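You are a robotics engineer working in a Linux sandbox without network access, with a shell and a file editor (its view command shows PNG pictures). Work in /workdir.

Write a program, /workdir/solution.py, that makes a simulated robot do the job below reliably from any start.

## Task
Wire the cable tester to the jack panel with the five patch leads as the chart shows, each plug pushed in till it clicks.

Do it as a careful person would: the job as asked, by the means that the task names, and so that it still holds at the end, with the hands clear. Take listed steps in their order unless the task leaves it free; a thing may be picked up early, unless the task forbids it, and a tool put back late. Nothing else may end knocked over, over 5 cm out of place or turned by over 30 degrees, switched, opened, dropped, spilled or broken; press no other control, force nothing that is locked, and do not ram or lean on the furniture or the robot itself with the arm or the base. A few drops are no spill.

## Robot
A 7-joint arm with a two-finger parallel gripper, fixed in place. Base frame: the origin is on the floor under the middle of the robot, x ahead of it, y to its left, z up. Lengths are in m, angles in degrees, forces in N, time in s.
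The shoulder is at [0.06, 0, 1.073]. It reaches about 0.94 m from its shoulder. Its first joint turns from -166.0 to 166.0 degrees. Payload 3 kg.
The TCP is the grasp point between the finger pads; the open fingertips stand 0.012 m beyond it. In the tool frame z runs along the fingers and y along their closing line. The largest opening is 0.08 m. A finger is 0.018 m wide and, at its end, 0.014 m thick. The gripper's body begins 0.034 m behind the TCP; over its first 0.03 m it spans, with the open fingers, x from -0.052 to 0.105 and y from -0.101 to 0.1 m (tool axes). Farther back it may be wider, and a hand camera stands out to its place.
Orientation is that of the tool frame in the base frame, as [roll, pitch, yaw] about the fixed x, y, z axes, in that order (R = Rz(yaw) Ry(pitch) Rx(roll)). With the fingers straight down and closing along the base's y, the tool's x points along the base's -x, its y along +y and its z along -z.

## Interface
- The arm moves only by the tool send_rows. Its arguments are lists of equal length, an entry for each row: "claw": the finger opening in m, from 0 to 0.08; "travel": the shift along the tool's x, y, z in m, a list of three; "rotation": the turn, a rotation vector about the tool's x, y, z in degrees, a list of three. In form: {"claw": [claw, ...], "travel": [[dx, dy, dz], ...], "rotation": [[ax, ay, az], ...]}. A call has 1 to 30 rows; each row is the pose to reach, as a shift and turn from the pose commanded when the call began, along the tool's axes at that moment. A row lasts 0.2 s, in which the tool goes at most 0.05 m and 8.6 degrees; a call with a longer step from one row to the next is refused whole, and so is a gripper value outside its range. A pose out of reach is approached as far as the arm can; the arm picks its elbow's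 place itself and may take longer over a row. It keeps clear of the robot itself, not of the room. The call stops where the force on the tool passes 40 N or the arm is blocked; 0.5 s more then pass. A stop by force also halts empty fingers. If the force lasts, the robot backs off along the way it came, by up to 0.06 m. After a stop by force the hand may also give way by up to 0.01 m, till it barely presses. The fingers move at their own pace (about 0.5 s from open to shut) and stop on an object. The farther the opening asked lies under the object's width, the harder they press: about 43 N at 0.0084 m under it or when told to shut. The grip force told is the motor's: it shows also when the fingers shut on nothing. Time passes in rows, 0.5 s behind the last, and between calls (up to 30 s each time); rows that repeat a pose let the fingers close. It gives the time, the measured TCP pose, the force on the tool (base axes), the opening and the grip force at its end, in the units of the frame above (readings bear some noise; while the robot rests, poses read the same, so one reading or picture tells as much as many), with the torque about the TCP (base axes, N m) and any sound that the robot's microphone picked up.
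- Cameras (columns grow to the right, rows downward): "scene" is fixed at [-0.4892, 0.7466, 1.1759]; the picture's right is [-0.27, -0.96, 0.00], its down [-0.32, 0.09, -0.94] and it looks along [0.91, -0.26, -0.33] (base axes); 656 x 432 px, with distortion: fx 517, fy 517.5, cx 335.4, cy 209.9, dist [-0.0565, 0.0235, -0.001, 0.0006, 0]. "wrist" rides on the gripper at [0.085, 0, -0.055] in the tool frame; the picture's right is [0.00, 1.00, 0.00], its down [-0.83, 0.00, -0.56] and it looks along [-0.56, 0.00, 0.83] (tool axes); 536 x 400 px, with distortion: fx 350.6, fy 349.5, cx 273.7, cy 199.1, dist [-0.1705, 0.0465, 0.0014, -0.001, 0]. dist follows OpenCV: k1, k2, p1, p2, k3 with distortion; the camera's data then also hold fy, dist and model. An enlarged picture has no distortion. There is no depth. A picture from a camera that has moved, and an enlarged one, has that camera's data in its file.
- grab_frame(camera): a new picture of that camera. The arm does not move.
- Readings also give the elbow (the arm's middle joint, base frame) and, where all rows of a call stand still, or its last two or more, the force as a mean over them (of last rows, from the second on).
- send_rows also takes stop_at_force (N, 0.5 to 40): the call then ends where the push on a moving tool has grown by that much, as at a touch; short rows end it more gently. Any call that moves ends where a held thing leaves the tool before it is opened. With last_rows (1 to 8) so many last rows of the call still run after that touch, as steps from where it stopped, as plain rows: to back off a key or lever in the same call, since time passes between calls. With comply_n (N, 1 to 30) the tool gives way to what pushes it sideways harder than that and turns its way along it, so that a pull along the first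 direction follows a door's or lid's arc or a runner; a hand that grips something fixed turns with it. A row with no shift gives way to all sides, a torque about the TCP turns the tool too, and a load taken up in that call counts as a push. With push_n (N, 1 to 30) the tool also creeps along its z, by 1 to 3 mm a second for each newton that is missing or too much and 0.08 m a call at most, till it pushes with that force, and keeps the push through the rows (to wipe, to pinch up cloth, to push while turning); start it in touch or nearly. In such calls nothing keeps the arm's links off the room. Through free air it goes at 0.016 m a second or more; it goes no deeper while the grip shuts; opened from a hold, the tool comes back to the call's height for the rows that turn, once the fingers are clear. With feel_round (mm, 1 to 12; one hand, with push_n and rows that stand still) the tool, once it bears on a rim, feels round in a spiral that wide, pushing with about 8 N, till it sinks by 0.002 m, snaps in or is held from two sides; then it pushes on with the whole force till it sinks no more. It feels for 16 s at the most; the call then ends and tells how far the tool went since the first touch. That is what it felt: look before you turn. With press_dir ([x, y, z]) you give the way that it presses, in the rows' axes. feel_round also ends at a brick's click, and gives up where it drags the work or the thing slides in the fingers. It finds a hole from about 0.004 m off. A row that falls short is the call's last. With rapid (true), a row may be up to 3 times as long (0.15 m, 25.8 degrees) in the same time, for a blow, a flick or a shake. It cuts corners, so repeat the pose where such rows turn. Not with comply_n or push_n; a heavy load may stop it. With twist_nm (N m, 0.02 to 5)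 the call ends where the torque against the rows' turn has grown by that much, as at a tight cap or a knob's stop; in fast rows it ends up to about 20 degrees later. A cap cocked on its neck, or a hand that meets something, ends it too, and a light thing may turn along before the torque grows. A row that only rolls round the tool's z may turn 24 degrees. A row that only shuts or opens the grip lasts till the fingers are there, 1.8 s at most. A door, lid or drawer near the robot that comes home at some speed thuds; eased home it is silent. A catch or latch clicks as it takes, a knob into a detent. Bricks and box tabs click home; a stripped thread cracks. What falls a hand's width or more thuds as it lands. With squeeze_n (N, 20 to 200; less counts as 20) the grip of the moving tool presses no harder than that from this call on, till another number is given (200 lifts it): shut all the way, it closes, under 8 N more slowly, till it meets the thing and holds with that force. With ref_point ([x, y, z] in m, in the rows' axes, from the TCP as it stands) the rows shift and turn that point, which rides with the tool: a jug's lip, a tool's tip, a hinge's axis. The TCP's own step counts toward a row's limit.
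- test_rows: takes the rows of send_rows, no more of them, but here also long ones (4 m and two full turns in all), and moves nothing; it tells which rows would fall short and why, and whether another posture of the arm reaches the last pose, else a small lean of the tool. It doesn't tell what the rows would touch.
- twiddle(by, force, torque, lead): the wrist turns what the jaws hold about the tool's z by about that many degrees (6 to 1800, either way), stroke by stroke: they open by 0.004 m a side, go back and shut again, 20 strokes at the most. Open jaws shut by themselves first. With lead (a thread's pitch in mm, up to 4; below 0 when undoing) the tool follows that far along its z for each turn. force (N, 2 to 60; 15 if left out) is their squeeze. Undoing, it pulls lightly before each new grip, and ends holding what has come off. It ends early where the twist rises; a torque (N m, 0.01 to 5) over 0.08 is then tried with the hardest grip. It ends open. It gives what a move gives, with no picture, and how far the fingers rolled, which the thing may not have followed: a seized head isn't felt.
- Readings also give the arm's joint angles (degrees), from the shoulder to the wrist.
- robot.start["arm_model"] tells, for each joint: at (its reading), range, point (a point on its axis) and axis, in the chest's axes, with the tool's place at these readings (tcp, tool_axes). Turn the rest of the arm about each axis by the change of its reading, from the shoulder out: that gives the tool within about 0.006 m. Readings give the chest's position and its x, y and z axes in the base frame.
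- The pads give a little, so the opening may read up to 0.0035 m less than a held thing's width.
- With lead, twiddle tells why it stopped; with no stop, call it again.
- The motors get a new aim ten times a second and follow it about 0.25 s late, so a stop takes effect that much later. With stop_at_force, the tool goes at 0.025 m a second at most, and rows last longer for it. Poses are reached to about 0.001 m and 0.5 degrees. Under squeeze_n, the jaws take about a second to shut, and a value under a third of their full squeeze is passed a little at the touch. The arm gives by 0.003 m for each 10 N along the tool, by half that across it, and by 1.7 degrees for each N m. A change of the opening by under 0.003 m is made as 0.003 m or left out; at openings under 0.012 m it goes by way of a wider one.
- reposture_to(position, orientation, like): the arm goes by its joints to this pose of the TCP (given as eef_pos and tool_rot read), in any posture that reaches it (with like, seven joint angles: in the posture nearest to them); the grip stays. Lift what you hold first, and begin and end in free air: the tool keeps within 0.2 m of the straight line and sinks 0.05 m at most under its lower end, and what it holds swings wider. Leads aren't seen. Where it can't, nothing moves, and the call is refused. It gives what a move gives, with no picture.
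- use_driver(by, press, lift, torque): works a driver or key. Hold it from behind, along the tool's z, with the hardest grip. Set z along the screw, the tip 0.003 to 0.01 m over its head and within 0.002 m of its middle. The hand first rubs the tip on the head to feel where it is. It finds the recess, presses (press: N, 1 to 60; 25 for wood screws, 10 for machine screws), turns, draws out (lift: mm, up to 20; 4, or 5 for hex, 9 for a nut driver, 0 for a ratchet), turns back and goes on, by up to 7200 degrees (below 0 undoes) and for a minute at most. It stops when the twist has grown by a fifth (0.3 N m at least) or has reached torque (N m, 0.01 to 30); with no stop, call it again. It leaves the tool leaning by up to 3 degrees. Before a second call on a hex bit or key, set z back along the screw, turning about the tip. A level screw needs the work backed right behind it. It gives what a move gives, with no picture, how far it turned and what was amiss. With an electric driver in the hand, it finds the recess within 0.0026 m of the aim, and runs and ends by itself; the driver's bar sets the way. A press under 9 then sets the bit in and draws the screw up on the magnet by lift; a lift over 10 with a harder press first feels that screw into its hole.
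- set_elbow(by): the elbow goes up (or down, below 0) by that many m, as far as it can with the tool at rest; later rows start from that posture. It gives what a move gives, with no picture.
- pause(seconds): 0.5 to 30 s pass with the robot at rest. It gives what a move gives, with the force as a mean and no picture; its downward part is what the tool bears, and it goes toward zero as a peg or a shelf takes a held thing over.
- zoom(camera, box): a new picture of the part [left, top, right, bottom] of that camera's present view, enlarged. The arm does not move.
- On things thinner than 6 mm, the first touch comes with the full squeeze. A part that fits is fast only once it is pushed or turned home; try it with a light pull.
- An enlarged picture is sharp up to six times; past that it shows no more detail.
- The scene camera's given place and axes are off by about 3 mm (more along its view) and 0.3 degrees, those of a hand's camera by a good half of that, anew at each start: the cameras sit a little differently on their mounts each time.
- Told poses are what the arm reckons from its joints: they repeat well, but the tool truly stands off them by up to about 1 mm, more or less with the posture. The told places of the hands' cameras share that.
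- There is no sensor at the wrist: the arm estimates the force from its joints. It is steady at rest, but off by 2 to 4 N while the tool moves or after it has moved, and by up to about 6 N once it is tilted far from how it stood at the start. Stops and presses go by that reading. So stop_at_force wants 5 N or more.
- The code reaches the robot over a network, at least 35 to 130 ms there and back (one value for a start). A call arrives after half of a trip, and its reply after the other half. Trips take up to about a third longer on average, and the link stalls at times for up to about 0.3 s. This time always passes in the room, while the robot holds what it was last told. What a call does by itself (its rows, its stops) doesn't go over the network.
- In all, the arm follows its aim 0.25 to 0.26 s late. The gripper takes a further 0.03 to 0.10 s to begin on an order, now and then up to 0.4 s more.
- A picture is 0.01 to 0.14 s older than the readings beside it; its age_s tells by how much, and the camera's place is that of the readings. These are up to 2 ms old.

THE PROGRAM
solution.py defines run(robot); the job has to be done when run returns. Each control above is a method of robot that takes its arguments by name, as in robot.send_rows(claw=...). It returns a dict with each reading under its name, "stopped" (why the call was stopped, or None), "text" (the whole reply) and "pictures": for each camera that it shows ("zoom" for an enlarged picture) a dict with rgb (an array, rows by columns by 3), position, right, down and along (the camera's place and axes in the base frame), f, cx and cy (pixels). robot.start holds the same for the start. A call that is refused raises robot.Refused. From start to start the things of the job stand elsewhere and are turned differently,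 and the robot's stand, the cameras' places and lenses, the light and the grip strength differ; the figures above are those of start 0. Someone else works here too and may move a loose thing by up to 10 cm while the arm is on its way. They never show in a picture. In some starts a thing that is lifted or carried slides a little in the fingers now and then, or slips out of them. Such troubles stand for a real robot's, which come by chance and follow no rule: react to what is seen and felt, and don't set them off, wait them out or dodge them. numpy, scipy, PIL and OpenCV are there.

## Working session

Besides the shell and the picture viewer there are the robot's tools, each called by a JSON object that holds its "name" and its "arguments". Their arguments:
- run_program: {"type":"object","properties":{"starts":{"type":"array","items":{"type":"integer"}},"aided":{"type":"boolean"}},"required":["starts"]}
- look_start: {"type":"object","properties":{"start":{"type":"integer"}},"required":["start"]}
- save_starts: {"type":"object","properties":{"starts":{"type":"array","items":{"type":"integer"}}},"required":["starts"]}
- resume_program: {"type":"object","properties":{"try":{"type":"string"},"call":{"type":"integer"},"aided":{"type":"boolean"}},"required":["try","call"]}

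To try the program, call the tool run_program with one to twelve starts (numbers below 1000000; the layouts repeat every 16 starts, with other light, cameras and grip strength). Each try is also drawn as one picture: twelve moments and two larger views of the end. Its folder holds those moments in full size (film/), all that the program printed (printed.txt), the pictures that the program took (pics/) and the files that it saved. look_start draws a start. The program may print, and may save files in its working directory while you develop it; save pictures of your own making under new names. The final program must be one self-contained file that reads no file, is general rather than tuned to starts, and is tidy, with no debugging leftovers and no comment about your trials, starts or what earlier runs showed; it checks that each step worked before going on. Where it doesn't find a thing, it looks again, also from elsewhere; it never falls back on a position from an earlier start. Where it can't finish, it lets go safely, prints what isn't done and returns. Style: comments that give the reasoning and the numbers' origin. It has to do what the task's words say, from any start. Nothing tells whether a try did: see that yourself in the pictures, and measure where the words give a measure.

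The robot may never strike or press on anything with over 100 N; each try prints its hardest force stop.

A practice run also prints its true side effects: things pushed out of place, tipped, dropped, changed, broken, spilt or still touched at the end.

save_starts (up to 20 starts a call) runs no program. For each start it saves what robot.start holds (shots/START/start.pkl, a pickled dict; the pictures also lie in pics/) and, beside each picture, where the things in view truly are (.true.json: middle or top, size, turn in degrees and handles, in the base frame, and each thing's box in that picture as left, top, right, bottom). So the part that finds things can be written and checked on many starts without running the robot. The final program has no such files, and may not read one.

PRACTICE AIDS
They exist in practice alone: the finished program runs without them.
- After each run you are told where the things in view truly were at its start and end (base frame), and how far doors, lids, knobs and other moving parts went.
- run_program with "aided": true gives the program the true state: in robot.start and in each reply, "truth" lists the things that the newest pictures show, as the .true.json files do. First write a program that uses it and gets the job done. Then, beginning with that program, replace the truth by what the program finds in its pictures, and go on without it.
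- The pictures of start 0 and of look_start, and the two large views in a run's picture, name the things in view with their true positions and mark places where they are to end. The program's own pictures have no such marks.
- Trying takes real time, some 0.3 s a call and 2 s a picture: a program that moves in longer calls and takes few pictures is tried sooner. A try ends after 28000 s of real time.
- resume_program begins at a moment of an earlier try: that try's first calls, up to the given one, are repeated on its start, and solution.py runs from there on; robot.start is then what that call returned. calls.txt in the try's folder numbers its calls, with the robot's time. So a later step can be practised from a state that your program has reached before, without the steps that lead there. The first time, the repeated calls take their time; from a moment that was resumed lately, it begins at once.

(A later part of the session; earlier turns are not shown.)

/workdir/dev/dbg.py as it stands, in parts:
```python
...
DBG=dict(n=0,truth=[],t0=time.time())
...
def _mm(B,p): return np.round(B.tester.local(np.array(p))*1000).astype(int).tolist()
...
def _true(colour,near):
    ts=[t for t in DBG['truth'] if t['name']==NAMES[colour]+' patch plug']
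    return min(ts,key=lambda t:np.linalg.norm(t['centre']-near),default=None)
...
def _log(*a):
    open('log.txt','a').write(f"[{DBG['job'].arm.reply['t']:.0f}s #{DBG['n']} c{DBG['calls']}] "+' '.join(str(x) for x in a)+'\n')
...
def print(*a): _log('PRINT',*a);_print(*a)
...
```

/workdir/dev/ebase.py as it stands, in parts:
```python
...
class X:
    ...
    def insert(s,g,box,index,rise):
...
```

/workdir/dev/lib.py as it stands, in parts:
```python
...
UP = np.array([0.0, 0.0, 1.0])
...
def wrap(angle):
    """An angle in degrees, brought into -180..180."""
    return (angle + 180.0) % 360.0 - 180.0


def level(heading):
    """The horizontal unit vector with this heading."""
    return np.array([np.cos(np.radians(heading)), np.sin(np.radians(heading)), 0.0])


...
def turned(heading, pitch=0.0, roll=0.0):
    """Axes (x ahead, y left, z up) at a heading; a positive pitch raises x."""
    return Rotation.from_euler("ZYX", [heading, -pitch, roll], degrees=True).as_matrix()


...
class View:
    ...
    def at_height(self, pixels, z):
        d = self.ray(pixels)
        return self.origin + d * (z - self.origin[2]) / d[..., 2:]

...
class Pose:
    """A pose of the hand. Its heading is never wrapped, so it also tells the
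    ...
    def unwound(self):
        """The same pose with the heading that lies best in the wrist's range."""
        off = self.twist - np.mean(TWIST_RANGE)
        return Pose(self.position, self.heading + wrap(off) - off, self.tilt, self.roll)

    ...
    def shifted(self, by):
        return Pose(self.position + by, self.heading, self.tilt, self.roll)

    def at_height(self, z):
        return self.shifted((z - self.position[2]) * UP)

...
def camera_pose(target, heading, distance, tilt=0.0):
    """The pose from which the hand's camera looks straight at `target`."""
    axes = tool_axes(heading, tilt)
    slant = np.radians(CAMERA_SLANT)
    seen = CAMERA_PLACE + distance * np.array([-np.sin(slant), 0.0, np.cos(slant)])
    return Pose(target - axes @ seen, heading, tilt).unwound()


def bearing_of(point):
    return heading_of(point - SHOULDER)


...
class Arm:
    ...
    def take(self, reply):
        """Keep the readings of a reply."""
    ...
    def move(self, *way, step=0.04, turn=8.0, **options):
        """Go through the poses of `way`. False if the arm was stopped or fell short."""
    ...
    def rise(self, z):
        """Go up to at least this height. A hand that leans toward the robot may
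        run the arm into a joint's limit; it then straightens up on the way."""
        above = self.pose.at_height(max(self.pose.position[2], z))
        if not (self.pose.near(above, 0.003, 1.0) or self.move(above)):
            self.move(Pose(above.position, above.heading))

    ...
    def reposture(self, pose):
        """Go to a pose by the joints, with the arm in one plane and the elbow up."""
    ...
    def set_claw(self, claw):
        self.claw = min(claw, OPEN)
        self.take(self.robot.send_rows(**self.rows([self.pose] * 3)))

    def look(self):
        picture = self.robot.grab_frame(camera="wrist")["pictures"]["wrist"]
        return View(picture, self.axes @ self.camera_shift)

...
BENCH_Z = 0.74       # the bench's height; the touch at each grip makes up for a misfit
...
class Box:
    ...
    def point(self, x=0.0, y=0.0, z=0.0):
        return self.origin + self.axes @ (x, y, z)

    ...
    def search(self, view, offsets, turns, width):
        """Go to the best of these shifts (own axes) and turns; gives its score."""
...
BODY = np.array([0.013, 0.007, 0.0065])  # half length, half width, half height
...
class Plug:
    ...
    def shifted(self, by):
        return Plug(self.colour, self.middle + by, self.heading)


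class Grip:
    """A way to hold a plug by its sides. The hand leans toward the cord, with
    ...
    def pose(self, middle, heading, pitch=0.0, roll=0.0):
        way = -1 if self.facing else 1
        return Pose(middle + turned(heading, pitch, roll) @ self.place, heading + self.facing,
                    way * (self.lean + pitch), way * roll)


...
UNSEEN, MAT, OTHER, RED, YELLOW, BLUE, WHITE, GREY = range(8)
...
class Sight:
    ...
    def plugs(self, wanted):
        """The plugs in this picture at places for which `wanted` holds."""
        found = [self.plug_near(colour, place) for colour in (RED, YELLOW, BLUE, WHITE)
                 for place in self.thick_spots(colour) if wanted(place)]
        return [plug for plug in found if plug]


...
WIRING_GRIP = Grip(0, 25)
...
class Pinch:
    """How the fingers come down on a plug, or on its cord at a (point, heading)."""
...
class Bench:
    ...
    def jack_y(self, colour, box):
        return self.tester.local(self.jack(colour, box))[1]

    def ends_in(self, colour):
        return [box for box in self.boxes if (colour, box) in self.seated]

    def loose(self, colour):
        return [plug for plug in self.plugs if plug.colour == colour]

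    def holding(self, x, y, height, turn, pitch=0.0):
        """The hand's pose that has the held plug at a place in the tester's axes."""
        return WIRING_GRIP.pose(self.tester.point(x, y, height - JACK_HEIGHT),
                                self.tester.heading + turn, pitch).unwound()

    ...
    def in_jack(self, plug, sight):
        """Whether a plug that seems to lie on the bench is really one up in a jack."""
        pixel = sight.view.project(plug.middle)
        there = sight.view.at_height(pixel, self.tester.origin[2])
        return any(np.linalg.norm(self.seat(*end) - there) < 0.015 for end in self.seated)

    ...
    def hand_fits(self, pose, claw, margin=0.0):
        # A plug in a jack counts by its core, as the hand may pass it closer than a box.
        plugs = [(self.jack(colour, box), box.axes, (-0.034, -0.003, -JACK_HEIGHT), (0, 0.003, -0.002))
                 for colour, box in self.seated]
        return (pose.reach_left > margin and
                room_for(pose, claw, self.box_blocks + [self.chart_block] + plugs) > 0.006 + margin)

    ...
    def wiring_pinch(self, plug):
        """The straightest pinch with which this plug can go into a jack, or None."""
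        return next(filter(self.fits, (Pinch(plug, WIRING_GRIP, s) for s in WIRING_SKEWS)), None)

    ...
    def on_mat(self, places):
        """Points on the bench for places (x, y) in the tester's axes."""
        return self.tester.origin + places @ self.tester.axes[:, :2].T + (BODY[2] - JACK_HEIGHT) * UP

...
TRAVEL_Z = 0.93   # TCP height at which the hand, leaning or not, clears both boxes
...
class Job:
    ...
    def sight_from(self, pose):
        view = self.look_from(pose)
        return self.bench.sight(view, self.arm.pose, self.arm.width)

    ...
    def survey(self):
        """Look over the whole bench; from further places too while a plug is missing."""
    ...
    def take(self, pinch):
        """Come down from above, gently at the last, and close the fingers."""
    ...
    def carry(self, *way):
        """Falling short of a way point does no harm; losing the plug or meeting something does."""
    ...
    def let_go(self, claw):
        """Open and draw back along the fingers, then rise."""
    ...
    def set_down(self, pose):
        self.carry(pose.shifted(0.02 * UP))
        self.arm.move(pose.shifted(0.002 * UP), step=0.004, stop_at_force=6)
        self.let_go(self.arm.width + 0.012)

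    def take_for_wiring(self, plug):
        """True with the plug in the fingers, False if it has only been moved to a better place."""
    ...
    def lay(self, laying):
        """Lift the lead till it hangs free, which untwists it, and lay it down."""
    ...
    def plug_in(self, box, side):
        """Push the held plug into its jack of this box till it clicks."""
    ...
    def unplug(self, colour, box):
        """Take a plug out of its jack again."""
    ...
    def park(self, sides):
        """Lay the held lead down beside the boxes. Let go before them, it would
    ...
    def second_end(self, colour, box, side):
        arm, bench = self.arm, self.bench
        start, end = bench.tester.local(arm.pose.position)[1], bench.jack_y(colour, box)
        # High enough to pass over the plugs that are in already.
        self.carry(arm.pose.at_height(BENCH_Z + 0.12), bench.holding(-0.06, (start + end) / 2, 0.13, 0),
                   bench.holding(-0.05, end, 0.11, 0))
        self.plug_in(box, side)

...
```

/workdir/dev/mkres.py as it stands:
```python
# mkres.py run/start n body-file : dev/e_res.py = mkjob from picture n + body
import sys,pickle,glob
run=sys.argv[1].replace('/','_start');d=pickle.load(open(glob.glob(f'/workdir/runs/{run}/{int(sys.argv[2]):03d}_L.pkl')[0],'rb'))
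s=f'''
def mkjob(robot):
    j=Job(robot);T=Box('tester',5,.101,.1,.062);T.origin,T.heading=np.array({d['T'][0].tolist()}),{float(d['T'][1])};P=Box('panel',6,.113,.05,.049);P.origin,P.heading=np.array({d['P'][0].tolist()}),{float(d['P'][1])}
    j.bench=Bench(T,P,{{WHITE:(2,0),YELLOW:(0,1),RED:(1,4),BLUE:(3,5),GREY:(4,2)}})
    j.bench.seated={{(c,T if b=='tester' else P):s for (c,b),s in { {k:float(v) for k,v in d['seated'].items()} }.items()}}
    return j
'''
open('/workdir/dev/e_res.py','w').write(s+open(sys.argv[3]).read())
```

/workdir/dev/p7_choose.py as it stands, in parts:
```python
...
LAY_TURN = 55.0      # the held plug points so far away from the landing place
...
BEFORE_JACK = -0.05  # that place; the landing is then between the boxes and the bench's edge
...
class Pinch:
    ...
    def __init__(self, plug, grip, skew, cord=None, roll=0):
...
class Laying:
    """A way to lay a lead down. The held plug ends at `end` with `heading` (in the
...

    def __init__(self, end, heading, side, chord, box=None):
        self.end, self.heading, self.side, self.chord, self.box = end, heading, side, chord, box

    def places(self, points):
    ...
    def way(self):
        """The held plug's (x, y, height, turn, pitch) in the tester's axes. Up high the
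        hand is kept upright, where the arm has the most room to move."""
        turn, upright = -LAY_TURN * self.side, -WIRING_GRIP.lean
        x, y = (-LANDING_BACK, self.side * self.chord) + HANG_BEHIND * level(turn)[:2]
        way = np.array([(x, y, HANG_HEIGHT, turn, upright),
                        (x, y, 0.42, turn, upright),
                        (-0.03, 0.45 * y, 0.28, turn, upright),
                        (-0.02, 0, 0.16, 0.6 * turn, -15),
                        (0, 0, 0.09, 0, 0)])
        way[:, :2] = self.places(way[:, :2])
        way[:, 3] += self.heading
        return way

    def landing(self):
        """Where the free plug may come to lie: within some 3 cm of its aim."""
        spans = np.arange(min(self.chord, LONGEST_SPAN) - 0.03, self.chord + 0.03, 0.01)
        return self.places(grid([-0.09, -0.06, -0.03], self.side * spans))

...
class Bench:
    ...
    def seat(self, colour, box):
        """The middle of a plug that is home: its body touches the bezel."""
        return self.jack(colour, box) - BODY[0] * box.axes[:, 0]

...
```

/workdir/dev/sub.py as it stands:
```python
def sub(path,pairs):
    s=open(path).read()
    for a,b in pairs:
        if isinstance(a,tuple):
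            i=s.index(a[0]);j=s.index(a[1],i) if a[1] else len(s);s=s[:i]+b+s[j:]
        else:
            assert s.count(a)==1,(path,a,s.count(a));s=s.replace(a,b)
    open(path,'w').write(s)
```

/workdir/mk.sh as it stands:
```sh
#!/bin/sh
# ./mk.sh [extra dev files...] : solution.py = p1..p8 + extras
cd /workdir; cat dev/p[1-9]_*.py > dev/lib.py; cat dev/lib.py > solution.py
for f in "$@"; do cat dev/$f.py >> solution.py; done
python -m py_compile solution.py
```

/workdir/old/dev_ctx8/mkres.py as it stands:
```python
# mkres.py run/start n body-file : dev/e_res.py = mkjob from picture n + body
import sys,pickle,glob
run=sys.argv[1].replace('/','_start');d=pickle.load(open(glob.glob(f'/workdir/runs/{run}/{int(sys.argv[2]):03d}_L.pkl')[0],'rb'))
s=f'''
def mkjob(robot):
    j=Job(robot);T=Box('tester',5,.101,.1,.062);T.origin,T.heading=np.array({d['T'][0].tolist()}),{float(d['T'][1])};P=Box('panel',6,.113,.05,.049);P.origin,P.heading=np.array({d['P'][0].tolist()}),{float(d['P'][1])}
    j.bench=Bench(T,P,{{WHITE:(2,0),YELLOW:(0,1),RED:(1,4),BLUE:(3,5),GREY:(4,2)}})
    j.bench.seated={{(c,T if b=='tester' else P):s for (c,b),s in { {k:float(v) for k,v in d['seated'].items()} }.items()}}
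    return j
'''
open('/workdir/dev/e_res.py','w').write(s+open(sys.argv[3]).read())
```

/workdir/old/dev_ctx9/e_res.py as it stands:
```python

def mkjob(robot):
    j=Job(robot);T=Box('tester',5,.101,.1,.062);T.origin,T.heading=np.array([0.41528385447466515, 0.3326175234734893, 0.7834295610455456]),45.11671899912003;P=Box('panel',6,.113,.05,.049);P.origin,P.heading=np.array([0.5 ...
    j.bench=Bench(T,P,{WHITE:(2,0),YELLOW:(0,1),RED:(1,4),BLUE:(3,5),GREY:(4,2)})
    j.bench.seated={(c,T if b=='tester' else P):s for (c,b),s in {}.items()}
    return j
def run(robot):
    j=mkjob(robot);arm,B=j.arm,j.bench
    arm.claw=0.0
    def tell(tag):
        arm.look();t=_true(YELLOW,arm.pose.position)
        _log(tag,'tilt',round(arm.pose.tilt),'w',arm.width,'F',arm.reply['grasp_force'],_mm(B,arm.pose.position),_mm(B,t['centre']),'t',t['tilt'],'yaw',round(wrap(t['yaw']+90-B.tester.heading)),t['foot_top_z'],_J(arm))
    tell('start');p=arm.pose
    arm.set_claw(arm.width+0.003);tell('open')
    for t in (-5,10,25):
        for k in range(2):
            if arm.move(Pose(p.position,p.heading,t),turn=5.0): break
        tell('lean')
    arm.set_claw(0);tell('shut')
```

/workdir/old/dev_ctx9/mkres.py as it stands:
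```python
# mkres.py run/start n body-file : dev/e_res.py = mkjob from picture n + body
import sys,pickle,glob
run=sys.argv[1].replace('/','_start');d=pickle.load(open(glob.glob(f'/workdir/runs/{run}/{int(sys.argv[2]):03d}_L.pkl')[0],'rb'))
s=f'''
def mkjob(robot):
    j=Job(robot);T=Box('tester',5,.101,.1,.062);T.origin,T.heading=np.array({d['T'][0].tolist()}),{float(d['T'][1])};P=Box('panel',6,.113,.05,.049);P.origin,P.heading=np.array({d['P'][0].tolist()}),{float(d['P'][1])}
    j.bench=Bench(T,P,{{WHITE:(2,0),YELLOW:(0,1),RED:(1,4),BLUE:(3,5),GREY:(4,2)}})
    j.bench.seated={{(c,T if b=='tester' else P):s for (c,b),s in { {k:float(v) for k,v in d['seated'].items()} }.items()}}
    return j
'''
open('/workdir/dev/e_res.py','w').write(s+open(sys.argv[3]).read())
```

```bash
cd /workdir; cat runs/02[1258]_*/log.txt | grep PRINT | sed 's/.*PRINT //; s/\(red\|yellow\|blue\|white\|grey\)/X/' | sort | uniq -c | sort -rn; python - <<'EOF'
import glob,re,collections
import numpy as np
C=collections.Counter()
for f in sorted(glob.glob('/workdir/runs/02[258]_*/log.txt')):
    L=open(f).read().split('\n');last=''
    n=collections.Counter()
    for l in L:
        m=re.search(r'\] +(take|lay|push|set down|survey|UNPLUG|w |close|PRINT)',l)
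        if m: last=m.group(1)
        m=re.search(r'short \[(.*?)\] (-?\d+) \[(.*)\]',l)
        if m:
            d=np.linalg.norm([float(x) for x in m.group(1).split()]);J=list(map(int,m.group(3).split(',')))
            why=''.join(s for s,c in (('J1',abs(J[0])>=160),('J3',abs(J[2])>=160),('J5',abs(J[4])>=160),('J6',J[5]<=-31),('J4',J[3]>=170),('J7',J[6]>=117 or J[6]<=-205)) if c) or '-'
            if d>15 or abs(int(m.group(2)))>10: C[last,why]+=1;n[last]+=1
    if n: print(f.split('/')[-2],dict(n))
for k,v in sorted(C.items()): print(k,v)
EOF
```

```text
    113 Trying again, as no lead is in sight that could be taken.
     61 Trying again, as the X plug is not where it was.
     42 Trying again, as the fingers did not get down beside the X plug.
     29 All five leads are wiX as the chart shows.
     27 Trying again, as 0.1013878551524664 is not a number from 0 to 0.08.
     24 Trying again, as the fingers missed the X plug.
     14 Trying again, as the X plug is on its side in the fingers.
      7 Trying again, as the X plug slipped out of the fingers.
      6 Not done: the X lead is not in the tester.
      6 Not done: the X lead is not in the panel.
      5 Trying again, as the X plug is not straight in the fingers.
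      5 Trying again, as the X plug did not click into the tester.
      5 Trying again, as the X plug did not click into the panel.
      5 Trying again, as the X plug cannot be gripped where it lies.
      3 Trying again, as a finger came down on something beside the X plug.
      1 Trying again, as the arm was stopped: stopped in row 4: the force on the tool passed its limit at 50 N (the readings are from after the stop); the commanded pose is now the measuX one.
      1 Trying again, as the arm fell short of the tester.
      1 Trying again, as the arm fell short of the panel.
      1 Trying again, as the X plug lies on its side.
      1 Trying again, as the X plug lay on its side.
      1 Trying again, as the X plug is out of reach.
      1 Trying again, as the X plug has turned in the fingers.
022_start10 {'push': 2, 'set down': 2}
022_start12 {'set down': 13, 'push': 4, 'PRINT': 5, 'take': 1}
022_start13 {'push': 2}
022_start14 {'push': 2}
022_start15 {'push': 2}
022_start5 {'push': 4}
022_start6 {'push': 3}
022_start7 {'push': 3}
022_start9 {'push': 1}
025_start48 {'w ': 1, 'PRINT': 1}
025_start52 {'push': 2, 'set down': 2}
025_start57 {'push': 2}
025_start60 {'set down': 1, 'push': 4}
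025_start61 {'push': 3}
025_start63 {'push': 3, 'take': 1, 'PRINT': 2}
028_start64 {'w ': 1, 'push': 2}
028_start68 {'push': 3}
028_start76 {'push': 2, 'set down': 2}
028_start77 {'push': 4, 'set down': 1}
028_start79 {'push': 6, 'PRINT': 2}
('PRINT', '-') 6
('PRINT', 'J3') 1
('PRINT', 'J5J6') 1
('PRINT', 'J6') 1
('PRINT', 'J6J7') 1
('push', '-') 2
('push', 'J1') 20
('push', 'J1J6') 1
('push', 'J3') 2
('push', 'J5J6') 29
('set down', '-') 7
('set down', 'J1J5') 2
('set down', 'J3') 1
('set down', 'J3J6') 2
('set down', 'J5J6') 4
('set down', 'J6') 2
('set down', 'J6J7') 1
('set down', 'J7') 2
('take', 'J1J6') 1
('take', 'J3J6') 1
('w ', 'J3') 2
```

```bash
cd /workdir
tail -5 runs/043_start44/log.txt | cut -c1-200; ls runs/043_start44/*_L.pkl | tail -1; cat > dev/b_s.py <<'EOF'
def run(robot):
    j=mkjob(robot);arm,B=j.arm,j.bench;T=B.tester
    j.survey()
    if PARK:
        for k in range(3):
            w=min(B.loose(WHITE),key=lambda p:B.wiring_pinch(p) is None)
            if j.take_for_wiring(w): j.park((-1,1));break
            j.survey()
        j.survey()
    box,=B.ends_in(YELLOW);y0=B.jack_y(YELLOW,box);p,=B.loose(YELLOW)
    for x,dy,h in PLACES:
        pin=next((q for q in (Pinch(p,g,s) for s in (0,20,-20) for g in (WIRING_GRIP,Grip(0,0),Grip(180,0))) if B.hand_fits(q.pose,q.claw)),None)
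        arm.rise(TRAVEL_Z)
        try: j.take(pin)
        except Trouble as e: _log('TR',e);j.let_go(.03);j.take(Pinch(p,Grip(0,0),0));pin=j.held
        _log('=> w',arm.width)
        end=pin.grip.pose(B.on_mat(np.array([x,y0+dy])),T.heading+h).unwound()
        j.carry(arm.pose.at_height(BENCH_Z+0.12),end.at_height(BENCH_Z+0.12));j.set_down(end)
        s=j.sight_from(camera_pose(end.position,bearing_of(end.position),0.33,-5))
        c=[q for q in s.plugs(B.may_hold_plug) if q.colour==YELLOW and not B.in_jack(q,s)]
        t=_true(YELLOW,end.position-0.03*UP)
        if c: p=min(c,key=lambda q:np.linalg.norm(q.middle-t['centre']))
        else: cc=np.array(t['centre']);cc[2]=BENCH_Z+BODY[2];p=Plug(YELLOW,cc,T.heading+h)
        _log('=> put',x,dy,h,'lies',_mm(B,t['centre']),'seen',len(c),round(wrap(p.heading-T.heading)),'yaw',round(wrap(t['yaw']+90-T.heading)),'t',t['tilt'],t['foot_top_z'])
    j.take(Pinch(p,WIRING_GRIP,0));_log('=> w',arm.width)
PARK=True
PLACES=[(-.08,.2,0),(-.08,.12,0),(-.08,.06,0),(-.08,.12,-35),(-.08,.12,35),(-.08,.2,-35),(-.08,.27,38),(-.08,.3,70),(-.08,-.06,0),(-.08,-.12,0),(-.08,-.2,-20),(-.08,-.27,-40)]
EOF
python dev/mkres.py 043/44 $(ls runs/043_start44/*_L.pkl | tail -1 | sed 's/.*\///; s/_L.pkl//') dev/b_s.py && ./mk.sh dbg e_res; tail -2 runs/043_start44/calls.txt
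```

```text
[393s #38 c191]  lay tester 1 0.28
[416s #39 c201]   in hand [0.9 1.1 0.3] tilt 90 yaw 0 w 0.0138
[421s #39 c202]   push 30 4 True [23.1  0.2  0.7] [11,27,30,137,-114,11,104] 
[425s #39 c204] PRINT Not done: the yellow lead is not in the panel.
[425s #39 c204] end; real 520 cpu 76 repostures 18 {'stopped in row #: it sank and bears again, or is held from two sides; the commanded pose i': 3}
runs/043_start44/039_L.pkl
203 422.9 s send_rows
204 424.9 s send_rows
```

```bash
cd /workdir && grep -n "survey\|PRINT" runs/043_start44/log.txt | cut -c1-150 | tail -6; python dev/mkres.py 043/44 35 dev/b_s.py && ./mk.sh dbg e_res; grep "bench.seated=" dev/e_res.py
```

```text
25:[228s #26 c119] survey 3 seated yT  | r[-137,252]h167 r[-148,197]h169 y[-135,-232]h-122 b[-107,-386]h-174 b[-102,-441]h-174 w[-56,-192]h-107 w[-109
31:[290s #30 c143] survey 3 seated yP  | r[-136,252]h167 r[-147,198]h167 y[-147,1]h51 b[-102,-441]h-174 b[-107,-385]h-174 w[-57,-192]h-105 w[-109,-174
36:[326s #34 c163] survey 3 seated yP  | r[-137,252]h167 r[-147,197]h167 y[-167,27]h45 b[-107,-386]h-174 b[-102,-442]h-174 w[-109,-174]h-109 w[-57,-19
40:[354s #35 c175] PRINT Trying again, as the yellow plug lies on its side.
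42:[372s #38 c185] survey 3 seated yP  | r[-137,251]h167 r[-147,197]h167 y[-167,26]h47 b[-107,-385]h-174 b[-101,-441]h-174 w[-109,-174]h-109 w[-57,-19
48:[425s #39 c204] PRINT Not done: the yellow lead is not in the panel.
    j.bench.seated={(c,T if b=='tester' else P):s for (c,b),s in {(4, 'panel'): 1.0}.items()}
```

{"name": "resume_program", "arguments": {"try": "043_start44", "call": 143, "aided": true}}

```text
start 44: the program crashed; ended at 570 s after 146 calls; force stops 0; side effects: none; picture: runs/044_start44/film.png
truly, at the start (base frame, m): red patch lead middle [0.264, 0.462, 0.743]; red patch plug middle [0.171, 0.367, 0.746], turned 124.0 degrees; red patch plug middle [0.14, 0.413, 0.746], turned 123.0 degrees; yellow patch lead middle [0.37, 0.394, 0.811]; yellow patch plug middle [0.341, 0.312, 0.747], turned 133.0 degrees; yellow patch plug middle [0.303, 0.353, 0.748], turned 133.0 degrees; white patch lead middle [0.396, 0.23, 0.743]; white patch plug middle [0.512, 0.156, 0.746], turned -154.0 degrees; white patch plug middle [0.462, 0.131, 0.746], turned -154.0 degrees; blue patch lead middle [0.724, 0.062, 0.743]; blue patch plug middle [0.657, -0.051, 0.746], turned 141.0 degrees; blue patch plug middle [0.614, -0.016, 0.746], turned 141.0 degrees; grey patch lead middle [0.848, -0.069, 0.743]; grey patch plug middle [0.748, -0.158, 0.746], turned 120.0 degrees; grey patch plug middle [0.721, -0.109, 0.746], turned 120.0 degrees
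truly, at the end (base frame, m): red patch lead middle [0.264, 0.462, 0.743]; red patch plug middle [0.171, 0.367, 0.746], turned 124.0 degrees; red patch plug middle [0.14, 0.413, 0.746], turned 123.0 degrees; yellow patch lead middle [0.418, 0.112, 0.772]; yellow patch plug middle [0.369, 0.248, 0.749], turned -123.0 degrees; white patch lead middle [0.226, 0.678, 0.744]; white patch plug middle [0.387, 0.757, 0.746], turned -91.0 degrees; white patch plug middle [0.221, 0.517, 0.75], turned 151.0 degrees; blue patch lead middle [0.724, 0.062, 0.743]; blue patch plug middle [0.657, -0.051, 0.746], turned 141.0 degrees; blue patch plug middle [0.614, -0.016, 0.746], turned 141.0 degrees; grey patch lead middle [0.848, -0.069, 0.743]; grey patch plug middle [0.748, -0.158, 0.746], turned 120.0 degrees; grey patch plug middle [0.721, -0.109, 0.746], turned 120.0 degrees
Traceback (most recent call last):
  File "solution.py", line 1877, in run
    try: j.take(pin)
         ~~~~~~^^^^^
  File "solution.py", line 1796, in g
    r=f(self,*a,**k)
  File "solution.py", line 1471, in take
    raise Trouble(f"the fingers missed the {name} plug")
<run_path>.Trouble: the fingers missed the yellow plug

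During handling of the above exception, another exception occurred:

Traceback (most recent call last):
  File "solution.py", line 1878, in run
    except Trouble as e: _log('TR',e);j.let_go(.03);j.take(Pinch(p,Grip(0,0),0));pin=j.held
                                                    ~~~~~~^^^^^^^^^^^^^^^^^^^^^^
  File "solution.py", line 1796, in g
    r=f(self,*a,**k)
  File "solution.py", line 1471, in take
    raise Trouble(f"the fingers missed the {name} plug")
<run_path>.Trouble: the fingers missed the yellow plug
```

```bash
cd /workdir && grep "=>\|TR\|survey\|lay" runs/044_start44/log.txt | cut -c1-190
```

```text
[297s #4 c7] survey 3 seated yP  | r[-137,252]h167 r[-147,197]h167 y[-147,1]h53 b[-106,-385]h-174 b[-101,-441]h-173 w[-109,-174]h-109 w[-56,-192]h-105 g[-96,-527]h165 g[-111,-581]h165
[320s #5 c18]  lay K -1 0.14 [  0. 270.] 150
[366s #8 c37] survey 3 seated yP  | r[-148,198]h167 r[-137,252]h167 y[-162,-89]h26 b[-107,-385]h-174 b[-100,-440]h-174 w[278,323]h-45 w[-3,269]h-165 g[-95,-527]h165 g[-109,-581]h165
[385s #8 c43] => w 0.0123
[401s #9 c51] => put -0.08 0.2 0 lies [-88, -33, -35] seen 2 15 yaw -75 t 81 [0.738, 0.76]
[413s #9 c57] => w 0.0125
[424s #10 c64] => put -0.08 0.12 0 lies [-81, -73, -35] seen 2 6 yaw -60 t 82 [0.738, 0.76]
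[436s #10 c71] => w 0.0125
[446s #11 c78] => put -0.08 0.06 0 lies [-81, -130, -35] seen 2 4 yaw -61 t 82 [0.738, 0.76]
[458s #11 c85] => w 0.0125
[475s #12 c93] => put -0.08 0.12 -35 lies [-81, -76, -35] seen 1 0 yaw -75 t 82 [0.738, 0.76]
[486s #12 c99] => w 0.0125
[497s #13 c106] => put -0.08 0.12 35 lies [-81, -74, -34] seen 1 30 yaw -28 t 81 [0.738, 0.761]
[509s #13 c112] => w 0.0125
[525s #14 c120] => put -0.08 0.2 -35 lies [-86, 4, -35] seen 2 13 yaw -77 t 81 [0.738, 0.76]
[536s #14 c126] => w 0.0125
[547s #15 c133] => put -0.08 0.27 38 lies [-92, 11, -35] seen 1 21 yaw -73 t 81 [0.738, 0.761]
[559s #15 c139] TR the fingers missed the yellow plug
```

```bash
cd /workdir; wc -l runs/044_start44/calls.txt; sed -n '178,188p' runs/044_start44/calls.txt; cat > dev/b_y.py <<'EOF'
def run(robot):
    j=mkjob(robot);arm,B=j.arm,j.bench;T=B.tester;arm.claw=0.0
    box,=B.ends_in(YELLOW);y0=B.jack_y(YELLOW,box)
    def tell(tag):
        arm.look();t=_true(YELLOW,arm.pose.position);h=arm.pose.heading
        _log('=>',tag,'w',arm.width,'plug-tcp',np.round((t['centre']-arm.pose.position)@turned(h)*1000),'yaw',round(wrap(t['yaw']+90-h)),'t',t['tilt'],t['foot_top_z'])
    tell('start')
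    for x,dy,h in PLACES:
        end=B.holding(x,y0+dy,BODY[2]+0.001,h)
        arm.move(arm.pose.shifted(0.015*UP),end.shifted(0.015*UP),end,step=0.025,turn=6)
        arm.set_claw(0.021);tell(f'open {x} {dy} {h}');arm.set_claw(0);tell('   shut')
        if arm.width<0.01: break
PLACES=[(-.12,.18,40),(-.12,.18,60),(-.12,.18,80),(-.12,.18,100),(-.12,.18,120),(-.12,.18,140)]
EOF
python dev/mkres.py 043/44 35 dev/b_y.py && ./mk.sh dbg e_res
```

```text
289 runs/044_start44/calls.txt
178 363.9 s send_rows
179 365.9 s reposture_to
180 366.0 s grab_frame
181 378.7 s send_rows
182 379.5 s reposture_to
183 379.6 s test_rows
184 381.6 s send_rows
185 384.0 s send_rows
186 385.4 s send_rows
187 388.2 s send_rows
188 389.6 s send_rows
```

{"name": "resume_program", "arguments": {"try": "044_start44", "call": 186, "aided": true}}

```text
start 44: the program ran to its end; ended at 425 s after 31 calls; force stops 0; side effects: lt yellow lead b is still touched; picture: runs/045_start44/film.png
truly, at the start (base frame, m): red patch lead middle [0.264, 0.462, 0.743]; red patch plug middle [0.171, 0.367, 0.746], turned 124.0 degrees; red patch plug middle [0.14, 0.413, 0.746], turned 123.0 degrees; yellow patch lead middle [0.37, 0.394, 0.811]; yellow patch plug middle [0.341, 0.312, 0.747], turned 133.0 degrees; yellow patch plug middle [0.303, 0.353, 0.748], turned 133.0 degrees; white patch lead middle [0.396, 0.23, 0.743]; white patch plug middle [0.512, 0.156, 0.746], turned -154.0 degrees; white patch plug middle [0.462, 0.131, 0.746], turned -154.0 degrees; blue patch lead middle [0.724, 0.062, 0.743]; blue patch plug middle [0.657, -0.051, 0.746], turned 141.0 degrees; blue patch plug middle [0.614, -0.016, 0.746], turned 141.0 degrees; grey patch lead middle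 [0.848, -0.069, 0.743]; grey patch plug middle [0.748, -0.158, 0.746], turned 120.0 degrees; grey patch plug middle [0.721, -0.109, 0.746], turned 120.0 degrees
truly, at the end (base frame, m): red patch lead middle [0.264, 0.462, 0.743]; red patch plug middle [0.171, 0.367, 0.746], turned 124.0 degrees; red patch plug middle [0.14, 0.413, 0.746], turned 123.0 degrees; yellow patch lead middle [0.474, 0.138, 0.771]; yellow patch plug middle [0.348, 0.241, 0.751], turned 0.0 degrees; white patch lead middle [0.226, 0.678, 0.744]; white patch plug middle [0.387, 0.757, 0.746], turned -91.0 degrees; white patch plug middle [0.221, 0.517, 0.75], turned 151.0 degrees; blue patch lead middle [0.724, 0.062, 0.743]; blue patch plug middle [0.657, -0.051, 0.746], turned 141.0 degrees; blue patch plug middle [0.614, -0.016, 0.746], turned 141.0 degrees; grey patch lead middle [0.848, -0.069, 0.743]; grey patch plug middle [0.748, -0.158, 0.746], turned 120.0 degrees; grey patch plug middle [0.721, -0.109, 0.746], turned 120.0 degrees
```

```bash
cd /workdir && cat runs/045_start44/log.txt | cut -c1-190
```

```text
[385s #1 c1] => start w 0.0123 plug-tcp [ 10.   1. -10.] yaw -103 t 90 [0.74, 0.755]
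[388s #2 c4] => open -0.12 0.18 40 w 0.0213 plug-tcp [ 6. -2. -9.] yaw -82 t 82 [0.738, 0.76]
[390s #3 c6] =>    shut w 0.0125 plug-tcp [ 7.  1. -9.] yaw -89 t 82 [0.738, 0.76]
[393s #4 c9] => open -0.12 0.18 60 w 0.0215 plug-tcp [-1.  0. -9.] yaw -84 t 82 [0.738, 0.761]
[395s #5 c11] =>    shut w 0.0125 plug-tcp [-1.  0. -9.] yaw -91 t 82 [0.739, 0.76]
[399s #6 c14] => open -0.12 0.18 80 w 0.0215 plug-tcp [-7.  2. -9.] yaw -98 t 82 [0.738, 0.76]
[400s #7 c16] =>    shut w 0.0125 plug-tcp [-6.  0. -9.] yaw -92 t 83 [0.738, 0.759]
[408s #8 c19] => open -0.12 0.18 100 w 0.0215 plug-tcp [-5.  2. -9.] yaw -133 t 82 [0.738, 0.76]
[410s #9 c21] =>    shut w 0.0125 plug-tcp [-6.  0. -9.] yaw -93 t 82 [0.738, 0.76]
[418s #10 c24] => open -0.12 0.18 120 w 0.0215 plug-tcp [-4.  3. -8.] yaw -176 t 84 [0.739, 0.761]
[419s #11 c26] =>    shut w 0.0125 plug-tcp [-6.  0. -9.] yaw -91 t 82 [0.738, 0.76]
[423s #12 c29] => open -0.12 0.18 140 w 0.021 plug-tcp [-4.  1. -8.] yaw -164 t 80 [0.738, 0.763]
[425s #13 c31] =>    shut w 0.0125 plug-tcp [-3. -1. -7.] yaw -95 t 81 [0.74, 0.762]
```

```bash
cd /workdir; cat > /tmp/ed.py <<'EOF'
import sys;sys.path.insert(0,'/workdir/dev')
from sub import sub
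sub('/workdir/dev/p7_choose.py',[
("    def __init__(self, end, heading, side, chord, box=None):\n        self.end, self.heading, self.side, self.chord, self.box = end, heading, side, chord, box\n",
"    def __init__(self, end, heading, side, chord, box=None, turn=LAY_TURN):\n        self.end, self.heading, self.side, self.chord, self.box = end, heading, side, chord, box\n        self.turn = turn\n"),
("turn, upright = -LAY_TURN * self.side,","turn, upright = -self.turn * self.side,"),
])
EOF
python /tmp/ed.py; cat > dev/b_v.py <<'EOF'
def run(robot):
    j=mkjob(robot);arm,B=j.arm,j.bench;T=B.tester;P=B.panel
    for box,side,chord,turn in [(T,-1,.28,55),(T,-1,.28,-35),(T,-1,.28,145),(T,-1,.28,-95),(P,1,.28,-35),(P,1,.28,-125),(P,1,.28,105),(P,1,.2,55),(P,1,.34,55),(P,-1,.2,55)]:
        first,=B.ends_in(YELLOW);j.unplug(YELLOW,first)
        l=Laying((BEFORE_JACK,B.jack_y(YELLOW,box)),0,side,chord,box,turn)
        j.lay(l);j.plug_in(box,side)
        at=B.on_mat(l.landing().mean(0))
        s=j.sight_from(camera_pose(at,bearing_of(at),0.4,-5))
        c=[q for q in s.plugs(B.may_hold_plug) if q.colour==YELLOW and not B.in_jack(q,s)]
        ts=[t for t in DBG['truth'] if t['name']=='yellow patch plug' and np.linalg.norm(t['centre']-B.seat(YELLOW,box))>.02]
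        if not ts: _log('=>',box.name,side,chord,turn,'unseen');continue
        t=ts[0];w=None
        p=min(c,key=lambda q:np.linalg.norm(q.middle-t['centre']),default=None)
        pin=p and next((q for q in (Pinch(p,g,0) for g in (Grip(0,0),Grip(180,0),Grip(180,-25))) if B.hand_fits(q.pose,q.claw)),None)
        if pin:
            try: j.take(pin)
            except Trouble as e: pass
            w=arm.width;j.let_go(.03)
        _log('=>',box.name,side,chord,turn,'lies',_mm(B,t['centre']),'h',p and round(wrap(p.heading-T.heading)),'yaw',round(wrap(t['yaw']+90-T.heading)),'t',t['tilt'],t['foot_top_z'],'w',w)
EOF
python dev/mkres.py 043/44 35 dev/b_v.py && ./mk.sh dbg e_res
```

```text
(no output)
```

{"name": "resume_program", "arguments": {"try": "044_start44", "call": 180, "aided": true}}

```text
start 44: the program crashed; ended at 414 s after 22 calls; force stops 0; side effects: none; picture: runs/046_start44/film.png
truly, at the start (base frame, m): red patch lead middle [0.264, 0.462, 0.743]; red patch plug middle [0.171, 0.367, 0.746], turned 124.0 degrees; red patch plug middle [0.14, 0.413, 0.746], turned 123.0 degrees; yellow patch lead middle [0.37, 0.394, 0.811]; yellow patch plug middle [0.341, 0.312, 0.747], turned 133.0 degrees; yellow patch plug middle [0.303, 0.353, 0.748], turned 133.0 degrees; white patch lead middle [0.396, 0.23, 0.743]; white patch plug middle [0.512, 0.156, 0.746], turned -154.0 degrees; white patch plug middle [0.462, 0.131, 0.746], turned -154.0 degrees; blue patch lead middle [0.724, 0.062, 0.743]; blue patch plug middle [0.657, -0.051, 0.746], turned 141.0 degrees; blue patch plug middle [0.614, -0.016, 0.746], turned 141.0 degrees; grey patch lead middle [0.848, -0.069, 0.743]; grey patch plug middle [0.748, -0.158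, 0.746], turned 120.0 degrees; grey patch plug middle [0.721, -0.109, 0.746], turned 120.0 degrees
truly, at the end (base frame, m): red patch lead middle [0.264, 0.462, 0.743]; red patch plug middle [0.171, 0.367, 0.746], turned 124.0 degrees; red patch plug middle [0.14, 0.413, 0.746], turned 123.0 degrees; yellow patch lead middle [0.345, 0.249, 0.779]; yellow patch plug middle [0.356, 0.376, 0.785], turned -45.0 degrees; yellow patch plug middle [0.445, 0.198, 0.749], turned 174.0 degrees; white patch lead middle [0.226, 0.678, 0.744]; white patch plug middle [0.387, 0.757, 0.746], turned -91.0 degrees; white patch plug middle [0.221, 0.517, 0.75], turned 151.0 degrees; blue patch lead middle [0.724, 0.062, 0.743]; blue patch plug middle [0.657, -0.051, 0.746], turned 141.0 degrees; blue patch plug middle [0.614, -0.016, 0.746], turned 141.0 degrees; grey patch lead middle [0.848, -0.069, 0.743]; grey patch plug middle [0.748, -0.158, 0.746], turned 120.0 degrees; grey patch plug middle [0.721, -0.109, 0.746], turned 120.0 degrees
Traceback (most recent call last):
  File "solution.py", line 1873, in run
    c=[q for q in s.plugs(B.may_hold_plug) if q.colour==YELLOW and not B.in_jack(q,s)]
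                  ~~~~~~~^^^^^^^^^^^^^^^^^
  File "solution.py", line 782, in plugs
    for place in self.thick_spots(colour) if wanted(place)]
                                             ~~~~~~^^^^^^^
  File "solution.py", line 1081, in may_hold_plug
    return self.plan.inside(place) > -0.012 and x < 0.28 and not behind_boxes
           ^^^^^^^^^^^^^^^^
AttributeError: 'NoneType' object has no attribute 'inside'
```

```bash
cd /workdir && grep "=>\|short\|REFUSED" runs/046_start44/log.txt | cut -c1-190
```

```text
[409s #1 c19]   short [  17. -226.   84.] -25 [164,30,-109,156,59,28,-34]
```

```bash
cd /workdir && python - <<'EOF'
s=open('dev/b_v.py').read()
s=s.replace("P=B.panel\n","P=B.panel;j.survey()\n",1)
s=s.replace("        j.lay(l);j.plug_in(box,side)\n","""        try: j.lay(l);j.plug_in(box,side)
        except Trouble as e:
            _log('=> TR',e);arm.rise(TRAVEL_Z);arm.reposture(Pose(T.point(-.03,-.1,.17),T.heading));j.second_end(YELLOW,P,side);continue
""")
open('dev/b_v.py','w').write(s)
EOF
python dev/mkres.py 043/44 35 dev/b_v.py && ./mk.sh dbg e_res
```

```text
(no output)
```

{"name": "resume_program", "arguments": {"try": "044_start44", "call": 180, "aided": true}}

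```text
start 44: the program ran to its end; ended at 986 s after 275 calls; force stops 0; side effects: none; picture: runs/047_start44/film.png
truly, at the start (base frame, m): red patch lead middle [0.264, 0.462, 0.743]; red patch plug middle [0.171, 0.367, 0.746], turned 124.0 degrees; red patch plug middle [0.14, 0.413, 0.746], turned 123.0 degrees; yellow patch lead middle [0.37, 0.394, 0.811]; yellow patch plug middle [0.341, 0.312, 0.747], turned 133.0 degrees; yellow patch plug middle [0.303, 0.353, 0.748], turned 133.0 degrees; white patch lead middle [0.396, 0.23, 0.743]; white patch plug middle [0.512, 0.156, 0.746], turned -154.0 degrees; white patch plug middle [0.462, 0.131, 0.746], turned -154.0 degrees; blue patch lead middle [0.724, 0.062, 0.743]; blue patch plug middle [0.657, -0.051, 0.746], turned 141.0 degrees; blue patch plug middle [0.614, -0.016, 0.746], turned 141.0 degrees; grey patch lead middle [0.848, -0.069, 0.743]; grey patch plug middle [0.748, -0.158, 0.746], turned 120.0 degrees; grey patch plug middle [0.721, -0.109, 0.746], turned 120.0 degrees
truly, at the end (base frame, m): red patch lead middle [0.264, 0.462, 0.743]; red patch plug middle [0.171, 0.367, 0.746], turned 124.0 degrees; red patch plug middle [0.14, 0.413, 0.746], turned 123.0 degrees; yellow patch lead middle [0.626, 0.086, 0.803]; yellow patch plug middle [0.541, 0.19, 0.785], turned -45.0 degrees; yellow patch plug middle [0.608, 0.023, 0.75], turned 53.0 degrees; white patch lead middle [0.226, 0.678, 0.744]; white patch plug middle [0.387, 0.757, 0.746], turned -91.0 degrees; white patch plug middle [0.221, 0.517, 0.75], turned 151.0 degrees; blue patch lead middle [0.724, 0.062, 0.743]; blue patch plug middle [0.657, -0.051, 0.746], turned 141.0 degrees;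 blue patch plug middle [0.614, -0.016, 0.746], turned 141.0 degrees; grey patch lead middle [0.848, -0.069, 0.743]; grey patch plug middle [0.748, -0.158, 0.746], turned 120.0 degrees; grey patch plug middle [0.721, -0.109, 0.746], turned 120.0 degrees
```

```bash
cd /workdir && grep "=>\|short\|REFUSED" runs/047_start44/log.txt | cut -c1-190
```

```text
[427s #5 c27]   short [  14. -221.   82.] -24 [164,30,-110,156,57,29,-32]
[432s #6 c29] => tester -1 0.28 55 lies [-97, -163, -34] h -109 yaw -110 t 90 [0.74, 0.759] w None
[455s #6 c38] REFUSED reposture_to it found no way there; nothing moved
[497s #8 c58] => tester -1 0.28 -35 lies [-124, -173, -35] h -120 yaw -123 t 90 [0.74, 0.759] w 0.0123
[522s #8 c66] REFUSED reposture_to it found no way there; nothing moved
[563s #10 c85] => tester -1 0.28 145 lies [-108, -116, -35] h -167 yaw -173 t 88 [0.74, 0.759] w 0.0123
[630s #12 c115] => tester -1 0.28 -95 lies [-142, -127, -35] h -137 yaw -147 t 87 [0.739, 0.759] w 0.0123
[651s #12 c124] REFUSED reposture_to it found no way there; nothing moved
[680s #14 c137] => panel 1 0.28 -35 lies [-72, -65, -35] h 43 yaw 37 t 89 [0.74, 0.759] w None
[752s #16 c167] => panel 1 0.28 -125 lies [-137, -58, -31] h 169 yaw 155 t 104 [0.737, 0.768] w 0.018
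[821s #18 c197] => panel 1 0.28 105 lies [-131, -25, -33] h 47 yaw -92 t 79 [0.738, 0.764] w 0.0125
[881s #20 c226] => panel 1 0.2 55 lies [-122, -74, -35] h 41 yaw -51 t 83 [0.738, 0.759] w 0.0125
[942s #22 c255] => panel 1 0.34 55 lies [-112, -8, -33] h 45 yaw -98 t 78 [0.738, 0.765] w 0.0125
[986s #24 c275] => panel -1 0.2 55 lies [-83, -354, -34] h 101 yaw 98 t 89 [0.74, 0.76] w None
```

```bash
cd /workdir; cat > dev/b_y.py <<'EOF'
def run(robot):
    j=mkjob(robot);arm,B=j.arm,j.bench;T=B.tester;arm.claw=0.0
    box,=B.ends_in(YELLOW);y0=B.jack_y(YELLOW,box)
    def true():
        arm.look();return _true(YELLOW,arm.pose.position)
    for x,dy,h in PLACES:
        end=B.holding(x,y0+dy,BODY[2]+0.001,h,-20);end=Pose(end.position,T.heading+h,5)
        end.position[2]=BENCH_Z+0.0175
        if end.reach_left<0: _log('=> skip',x,dy,h);continue
        up=0.12 if np.linalg.norm(end.position-arm.pose.position)>0.1 else 0.04
        arm.move(arm.pose.shifted(up*UP),end.shifted(up*UP),step=0.025,turn=6);arm.move(end,step=.01,stop_at_force=10)
        arm.set_claw(0.022);t=true()
        off=(t['centre']-arm.pose.position)@level(arm.pose.heading)-0.006
        if abs(off)>0.003: arm.move(arm.pose.shifted(off*level(arm.pose.heading)))
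        arm.set_claw(0)
        _log('=>',x,dy,h,'w',arm.width,'slid',round(off*1000),'yaw',round(wrap(t['yaw']+90-arm.pose.heading)),'t',t['tilt'],t['foot_top_z'])
        if arm.width<0.01: break
PLACES=[(-.12,.12,-60),(-.12,.12,-100),(-.13,-.1,-100),(-.13,-.1,-50),(-.13,-.1,0),(-.13,-.1,50),(-.13,-.1,100),(-.13,-.1,150),(-.13,0,150),(-.13,.1,150),(-.13,.1,180),(-.13,.2,190)]
EOF
python dev/mkres.py 043/44 35 dev/b_y.py && ./mk.sh dbg e_res
```

```text
(no output)
```

{"name": "resume_program", "arguments": {"try": "044_start44", "call": 186, "aided": true}}

```text
start 44: the program ran to its end; ended at 442 s after 34 calls; force stops 0; side effects: none; picture: runs/048_start44/film.png
truly, at the start (base frame, m): red patch lead middle [0.264, 0.462, 0.743]; red patch plug middle [0.171, 0.367, 0.746], turned 124.0 degrees; red patch plug middle [0.14, 0.413, 0.746], turned 123.0 degrees; yellow patch lead middle [0.37, 0.394, 0.811]; yellow patch plug middle [0.341, 0.312, 0.747], turned 133.0 degrees; yellow patch plug middle [0.303, 0.353, 0.748], turned 133.0 degrees; white patch lead middle [0.396, 0.23, 0.743]; white patch plug middle [0.512, 0.156, 0.746], turned -154.0 degrees; white patch plug middle [0.462, 0.131, 0.746], turned -154.0 degrees; blue patch lead middle [0.724, 0.062, 0.743]; blue patch plug middle [0.657, -0.051, 0.746], turned 141.0 degrees; blue patch plug middle [0.614, -0.016, 0.746], turned 141.0 degrees; grey patch lead middle [0.848, -0.069, 0.743]; grey patch plug middle [0.748, -0.158, 0.746], turned 120.0 degrees; grey patch plug middle [0.721, -0.109, 0.746], turned 120.0 degrees
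truly, at the end (base frame, m): red patch lead middle [0.264, 0.462, 0.743]; red patch plug middle [0.171, 0.367, 0.746], turned 124.0 degrees; red patch plug middle [0.14, 0.413, 0.746], turned 123.0 degrees; yellow patch lead middle [0.561, 0.057, 0.781]; yellow patch plug middle [0.541, 0.19, 0.785], turned -45.0 degrees; yellow patch plug middle [0.5, 0.058, 0.749], turned -29.0 degrees; white patch lead middle [0.226, 0.678, 0.744]; white patch plug middle [0.387, 0.757, 0.746], turned -91.0 degrees; white patch plug middle [0.221, 0.517, 0.75], turned 151.0 degrees; blue patch lead middle [0.724, 0.062, 0.743]; blue patch plug middle [0.657, -0.051, 0.746], turned 141.0 degrees; blue patch plug middle [0.614, -0.016, 0.746], turned 141.0 degrees; grey patch lead middle [0.848, -0.069, 0.743]; grey patch plug middle [0.748, -0.158, 0.746], turned 120.0 degrees; grey patch plug middle [0.721, -0.109, 0.746], turned 120.0 degrees
```

```bash
cd /workdir && cat runs/048_start44/log.txt | cut -c1-150
```

```text
[390s #0 c2] STOPPED send_rows ['stop_at_force'] stopped in row 5: the force on the tool changed by as much as was asked; the commanded pose now lies 
[396s #1 c6] => -0.12 0.12 -60 w 0.012 slid 3 yaw -60 t 80 [0.738, 0.761]
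[404s #2 c12] => -0.12 0.12 -100 w 0.0125 slid 9 yaw -26 t 85 [0.739, 0.759]
[406s #2 c13]   short [ 144. -154.   20.] 0 [26,20,11,128,164,-33,-75]
[420s #3 c18] => -0.13 -0.1 -100 w 0.0123 slid 9 yaw -78 t 84 [0.739, 0.758]
[428s #4 c23] => -0.13 -0.1 -50 w 0.0125 slid -3 yaw -85 t 83 [0.738, 0.759]
[436s #5 c28] => -0.13 -0.1 0 w 0.0123 slid -2 yaw -24 t 87 [0.739, 0.758]
[437s #5 c29]   short [ 3. -1.  1.] 42 [-17,39,26,110,156,-32,-210]
[438s #5 c30]   short [  5.  -1. -31.] 35 [-21,41,32,111,148,-33,-210]
[442s #6 c34] => -0.13 -0.1 50 w 0.0 slid 4 yaw 1 t 86 [0.739, 0.759]
```

```bash
cd /workdir; cat > dev/b_t.py <<'EOF'
def run(robot):
    j=mkjob(robot);arm,B=j.arm,j.bench;T=B.tester;arm.claw=0.0
    j.held=Pinch(Plug(YELLOW,arm.pose.position,arm.pose.heading),WIRING_GRIP,0)
    def tell(tag):
        robot.grab_frame(camera='scene');arm.look();tr=robot.grab_frame(camera='scene')['truth']
        _log('=>',tag,*[f"{_mm(B,t['centre'])} y{wrap(t.get('yaw',0)+90-T.heading):.0f} t{t.get('tilt')} {t.get('foot_top_z')}" for t in tr if t['name'].startswith('yellow')])
    for x,y,z,h in WAY:
        j.carry(B.holding(x,y,z,h,-15 if h else 0));tell(h)
    j.plug_in(T,-1);j.survey();tell('end')
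WAY=[(-.13,.04,.04,150),(-.12,.05,.05,100),(-.1,.07,.05,50),(-.06,.072,.045,0)]
EOF
python dev/mkres.py 034/28 10 dev/b_t.py && ./mk.sh dbg e_res; tail -3 runs/041_start28/calls.txt
```

```text
53 80.7 s send_rows
54 82.0 s send_rows
55 82.0 s grab_frame
```

{"name": "resume_program", "arguments": {"try": "041_start28", "call": 55, "aided": true}}

```text
start 28: the program ran to its end; ended at 123 s after 35 calls; force stops 0; side effects: none; picture: runs/049_start28/film.png
truly, at the start (base frame, m): red patch lead middle [0.264, 0.462, 0.743]; red patch plug middle [0.171, 0.367, 0.746], turned 124.0 degrees; red patch plug middle [0.14, 0.413, 0.746], turned 123.0 degrees; yellow patch lead middle [0.37, 0.394, 0.811]; yellow patch plug middle [0.341, 0.312, 0.747], turned 133.0 degrees; yellow patch plug middle [0.303, 0.353, 0.748], turned 133.0 degrees; white patch lead middle [0.396, 0.23, 0.743]; white patch plug middle [0.512, 0.156, 0.746], turned -154.0 degrees; white patch plug middle [0.462, 0.131, 0.746], turned -154.0 degrees; blue patch lead middle [0.724, 0.062, 0.743]; blue patch plug middle [0.657, -0.051, 0.746], turned 141.0 degrees; blue patch plug middle [0.614, -0.016, 0.746], turned 141.0 degrees; grey patch lead middle [0.848, -0.069, 0.743]; grey patch plug middle [0.748, -0.158, 0.746], turned 120.0 degrees; grey patch plug middle [0.721, -0.109, 0.746], turned 120.0 degrees
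truly, at the end (base frame, m): red patch lead middle [0.264, 0.462, 0.743]; red patch plug middle [0.171, 0.367, 0.746], turned 124.0 degrees; red patch plug middle [0.14, 0.413, 0.746], turned 123.0 degrees; yellow patch lead middle [0.332, 0.265, 0.796]; yellow patch plug middle [0.356, 0.376, 0.785], turned -45.0 degrees; yellow patch plug middle [0.315, 0.345, 0.749], turned -32.0 degrees; white patch lead middle [0.408, 0.203, 0.743]; white patch plug middle [0.527, 0.146, 0.746], turned -150.0 degrees; white patch plug middle [0.488, 0.112, 0.746], turned -149.0 degrees; blue patch lead middle [0.724, 0.062, 0.743]; blue patch plug middle [0.657, -0.051, 0.746], turned 141.0 degrees; blue patch plug middle [0.614, -0.016, 0.746], turned 141.0 degrees; grey patch lead middle [0.848, -0.069, 0.743]; grey patch plug middle [0.748, -0.158, 0.746], turned 120.0 degrees; grey patch plug middle [0.721, -0.109, 0.746], turned 120.0 degrees
```

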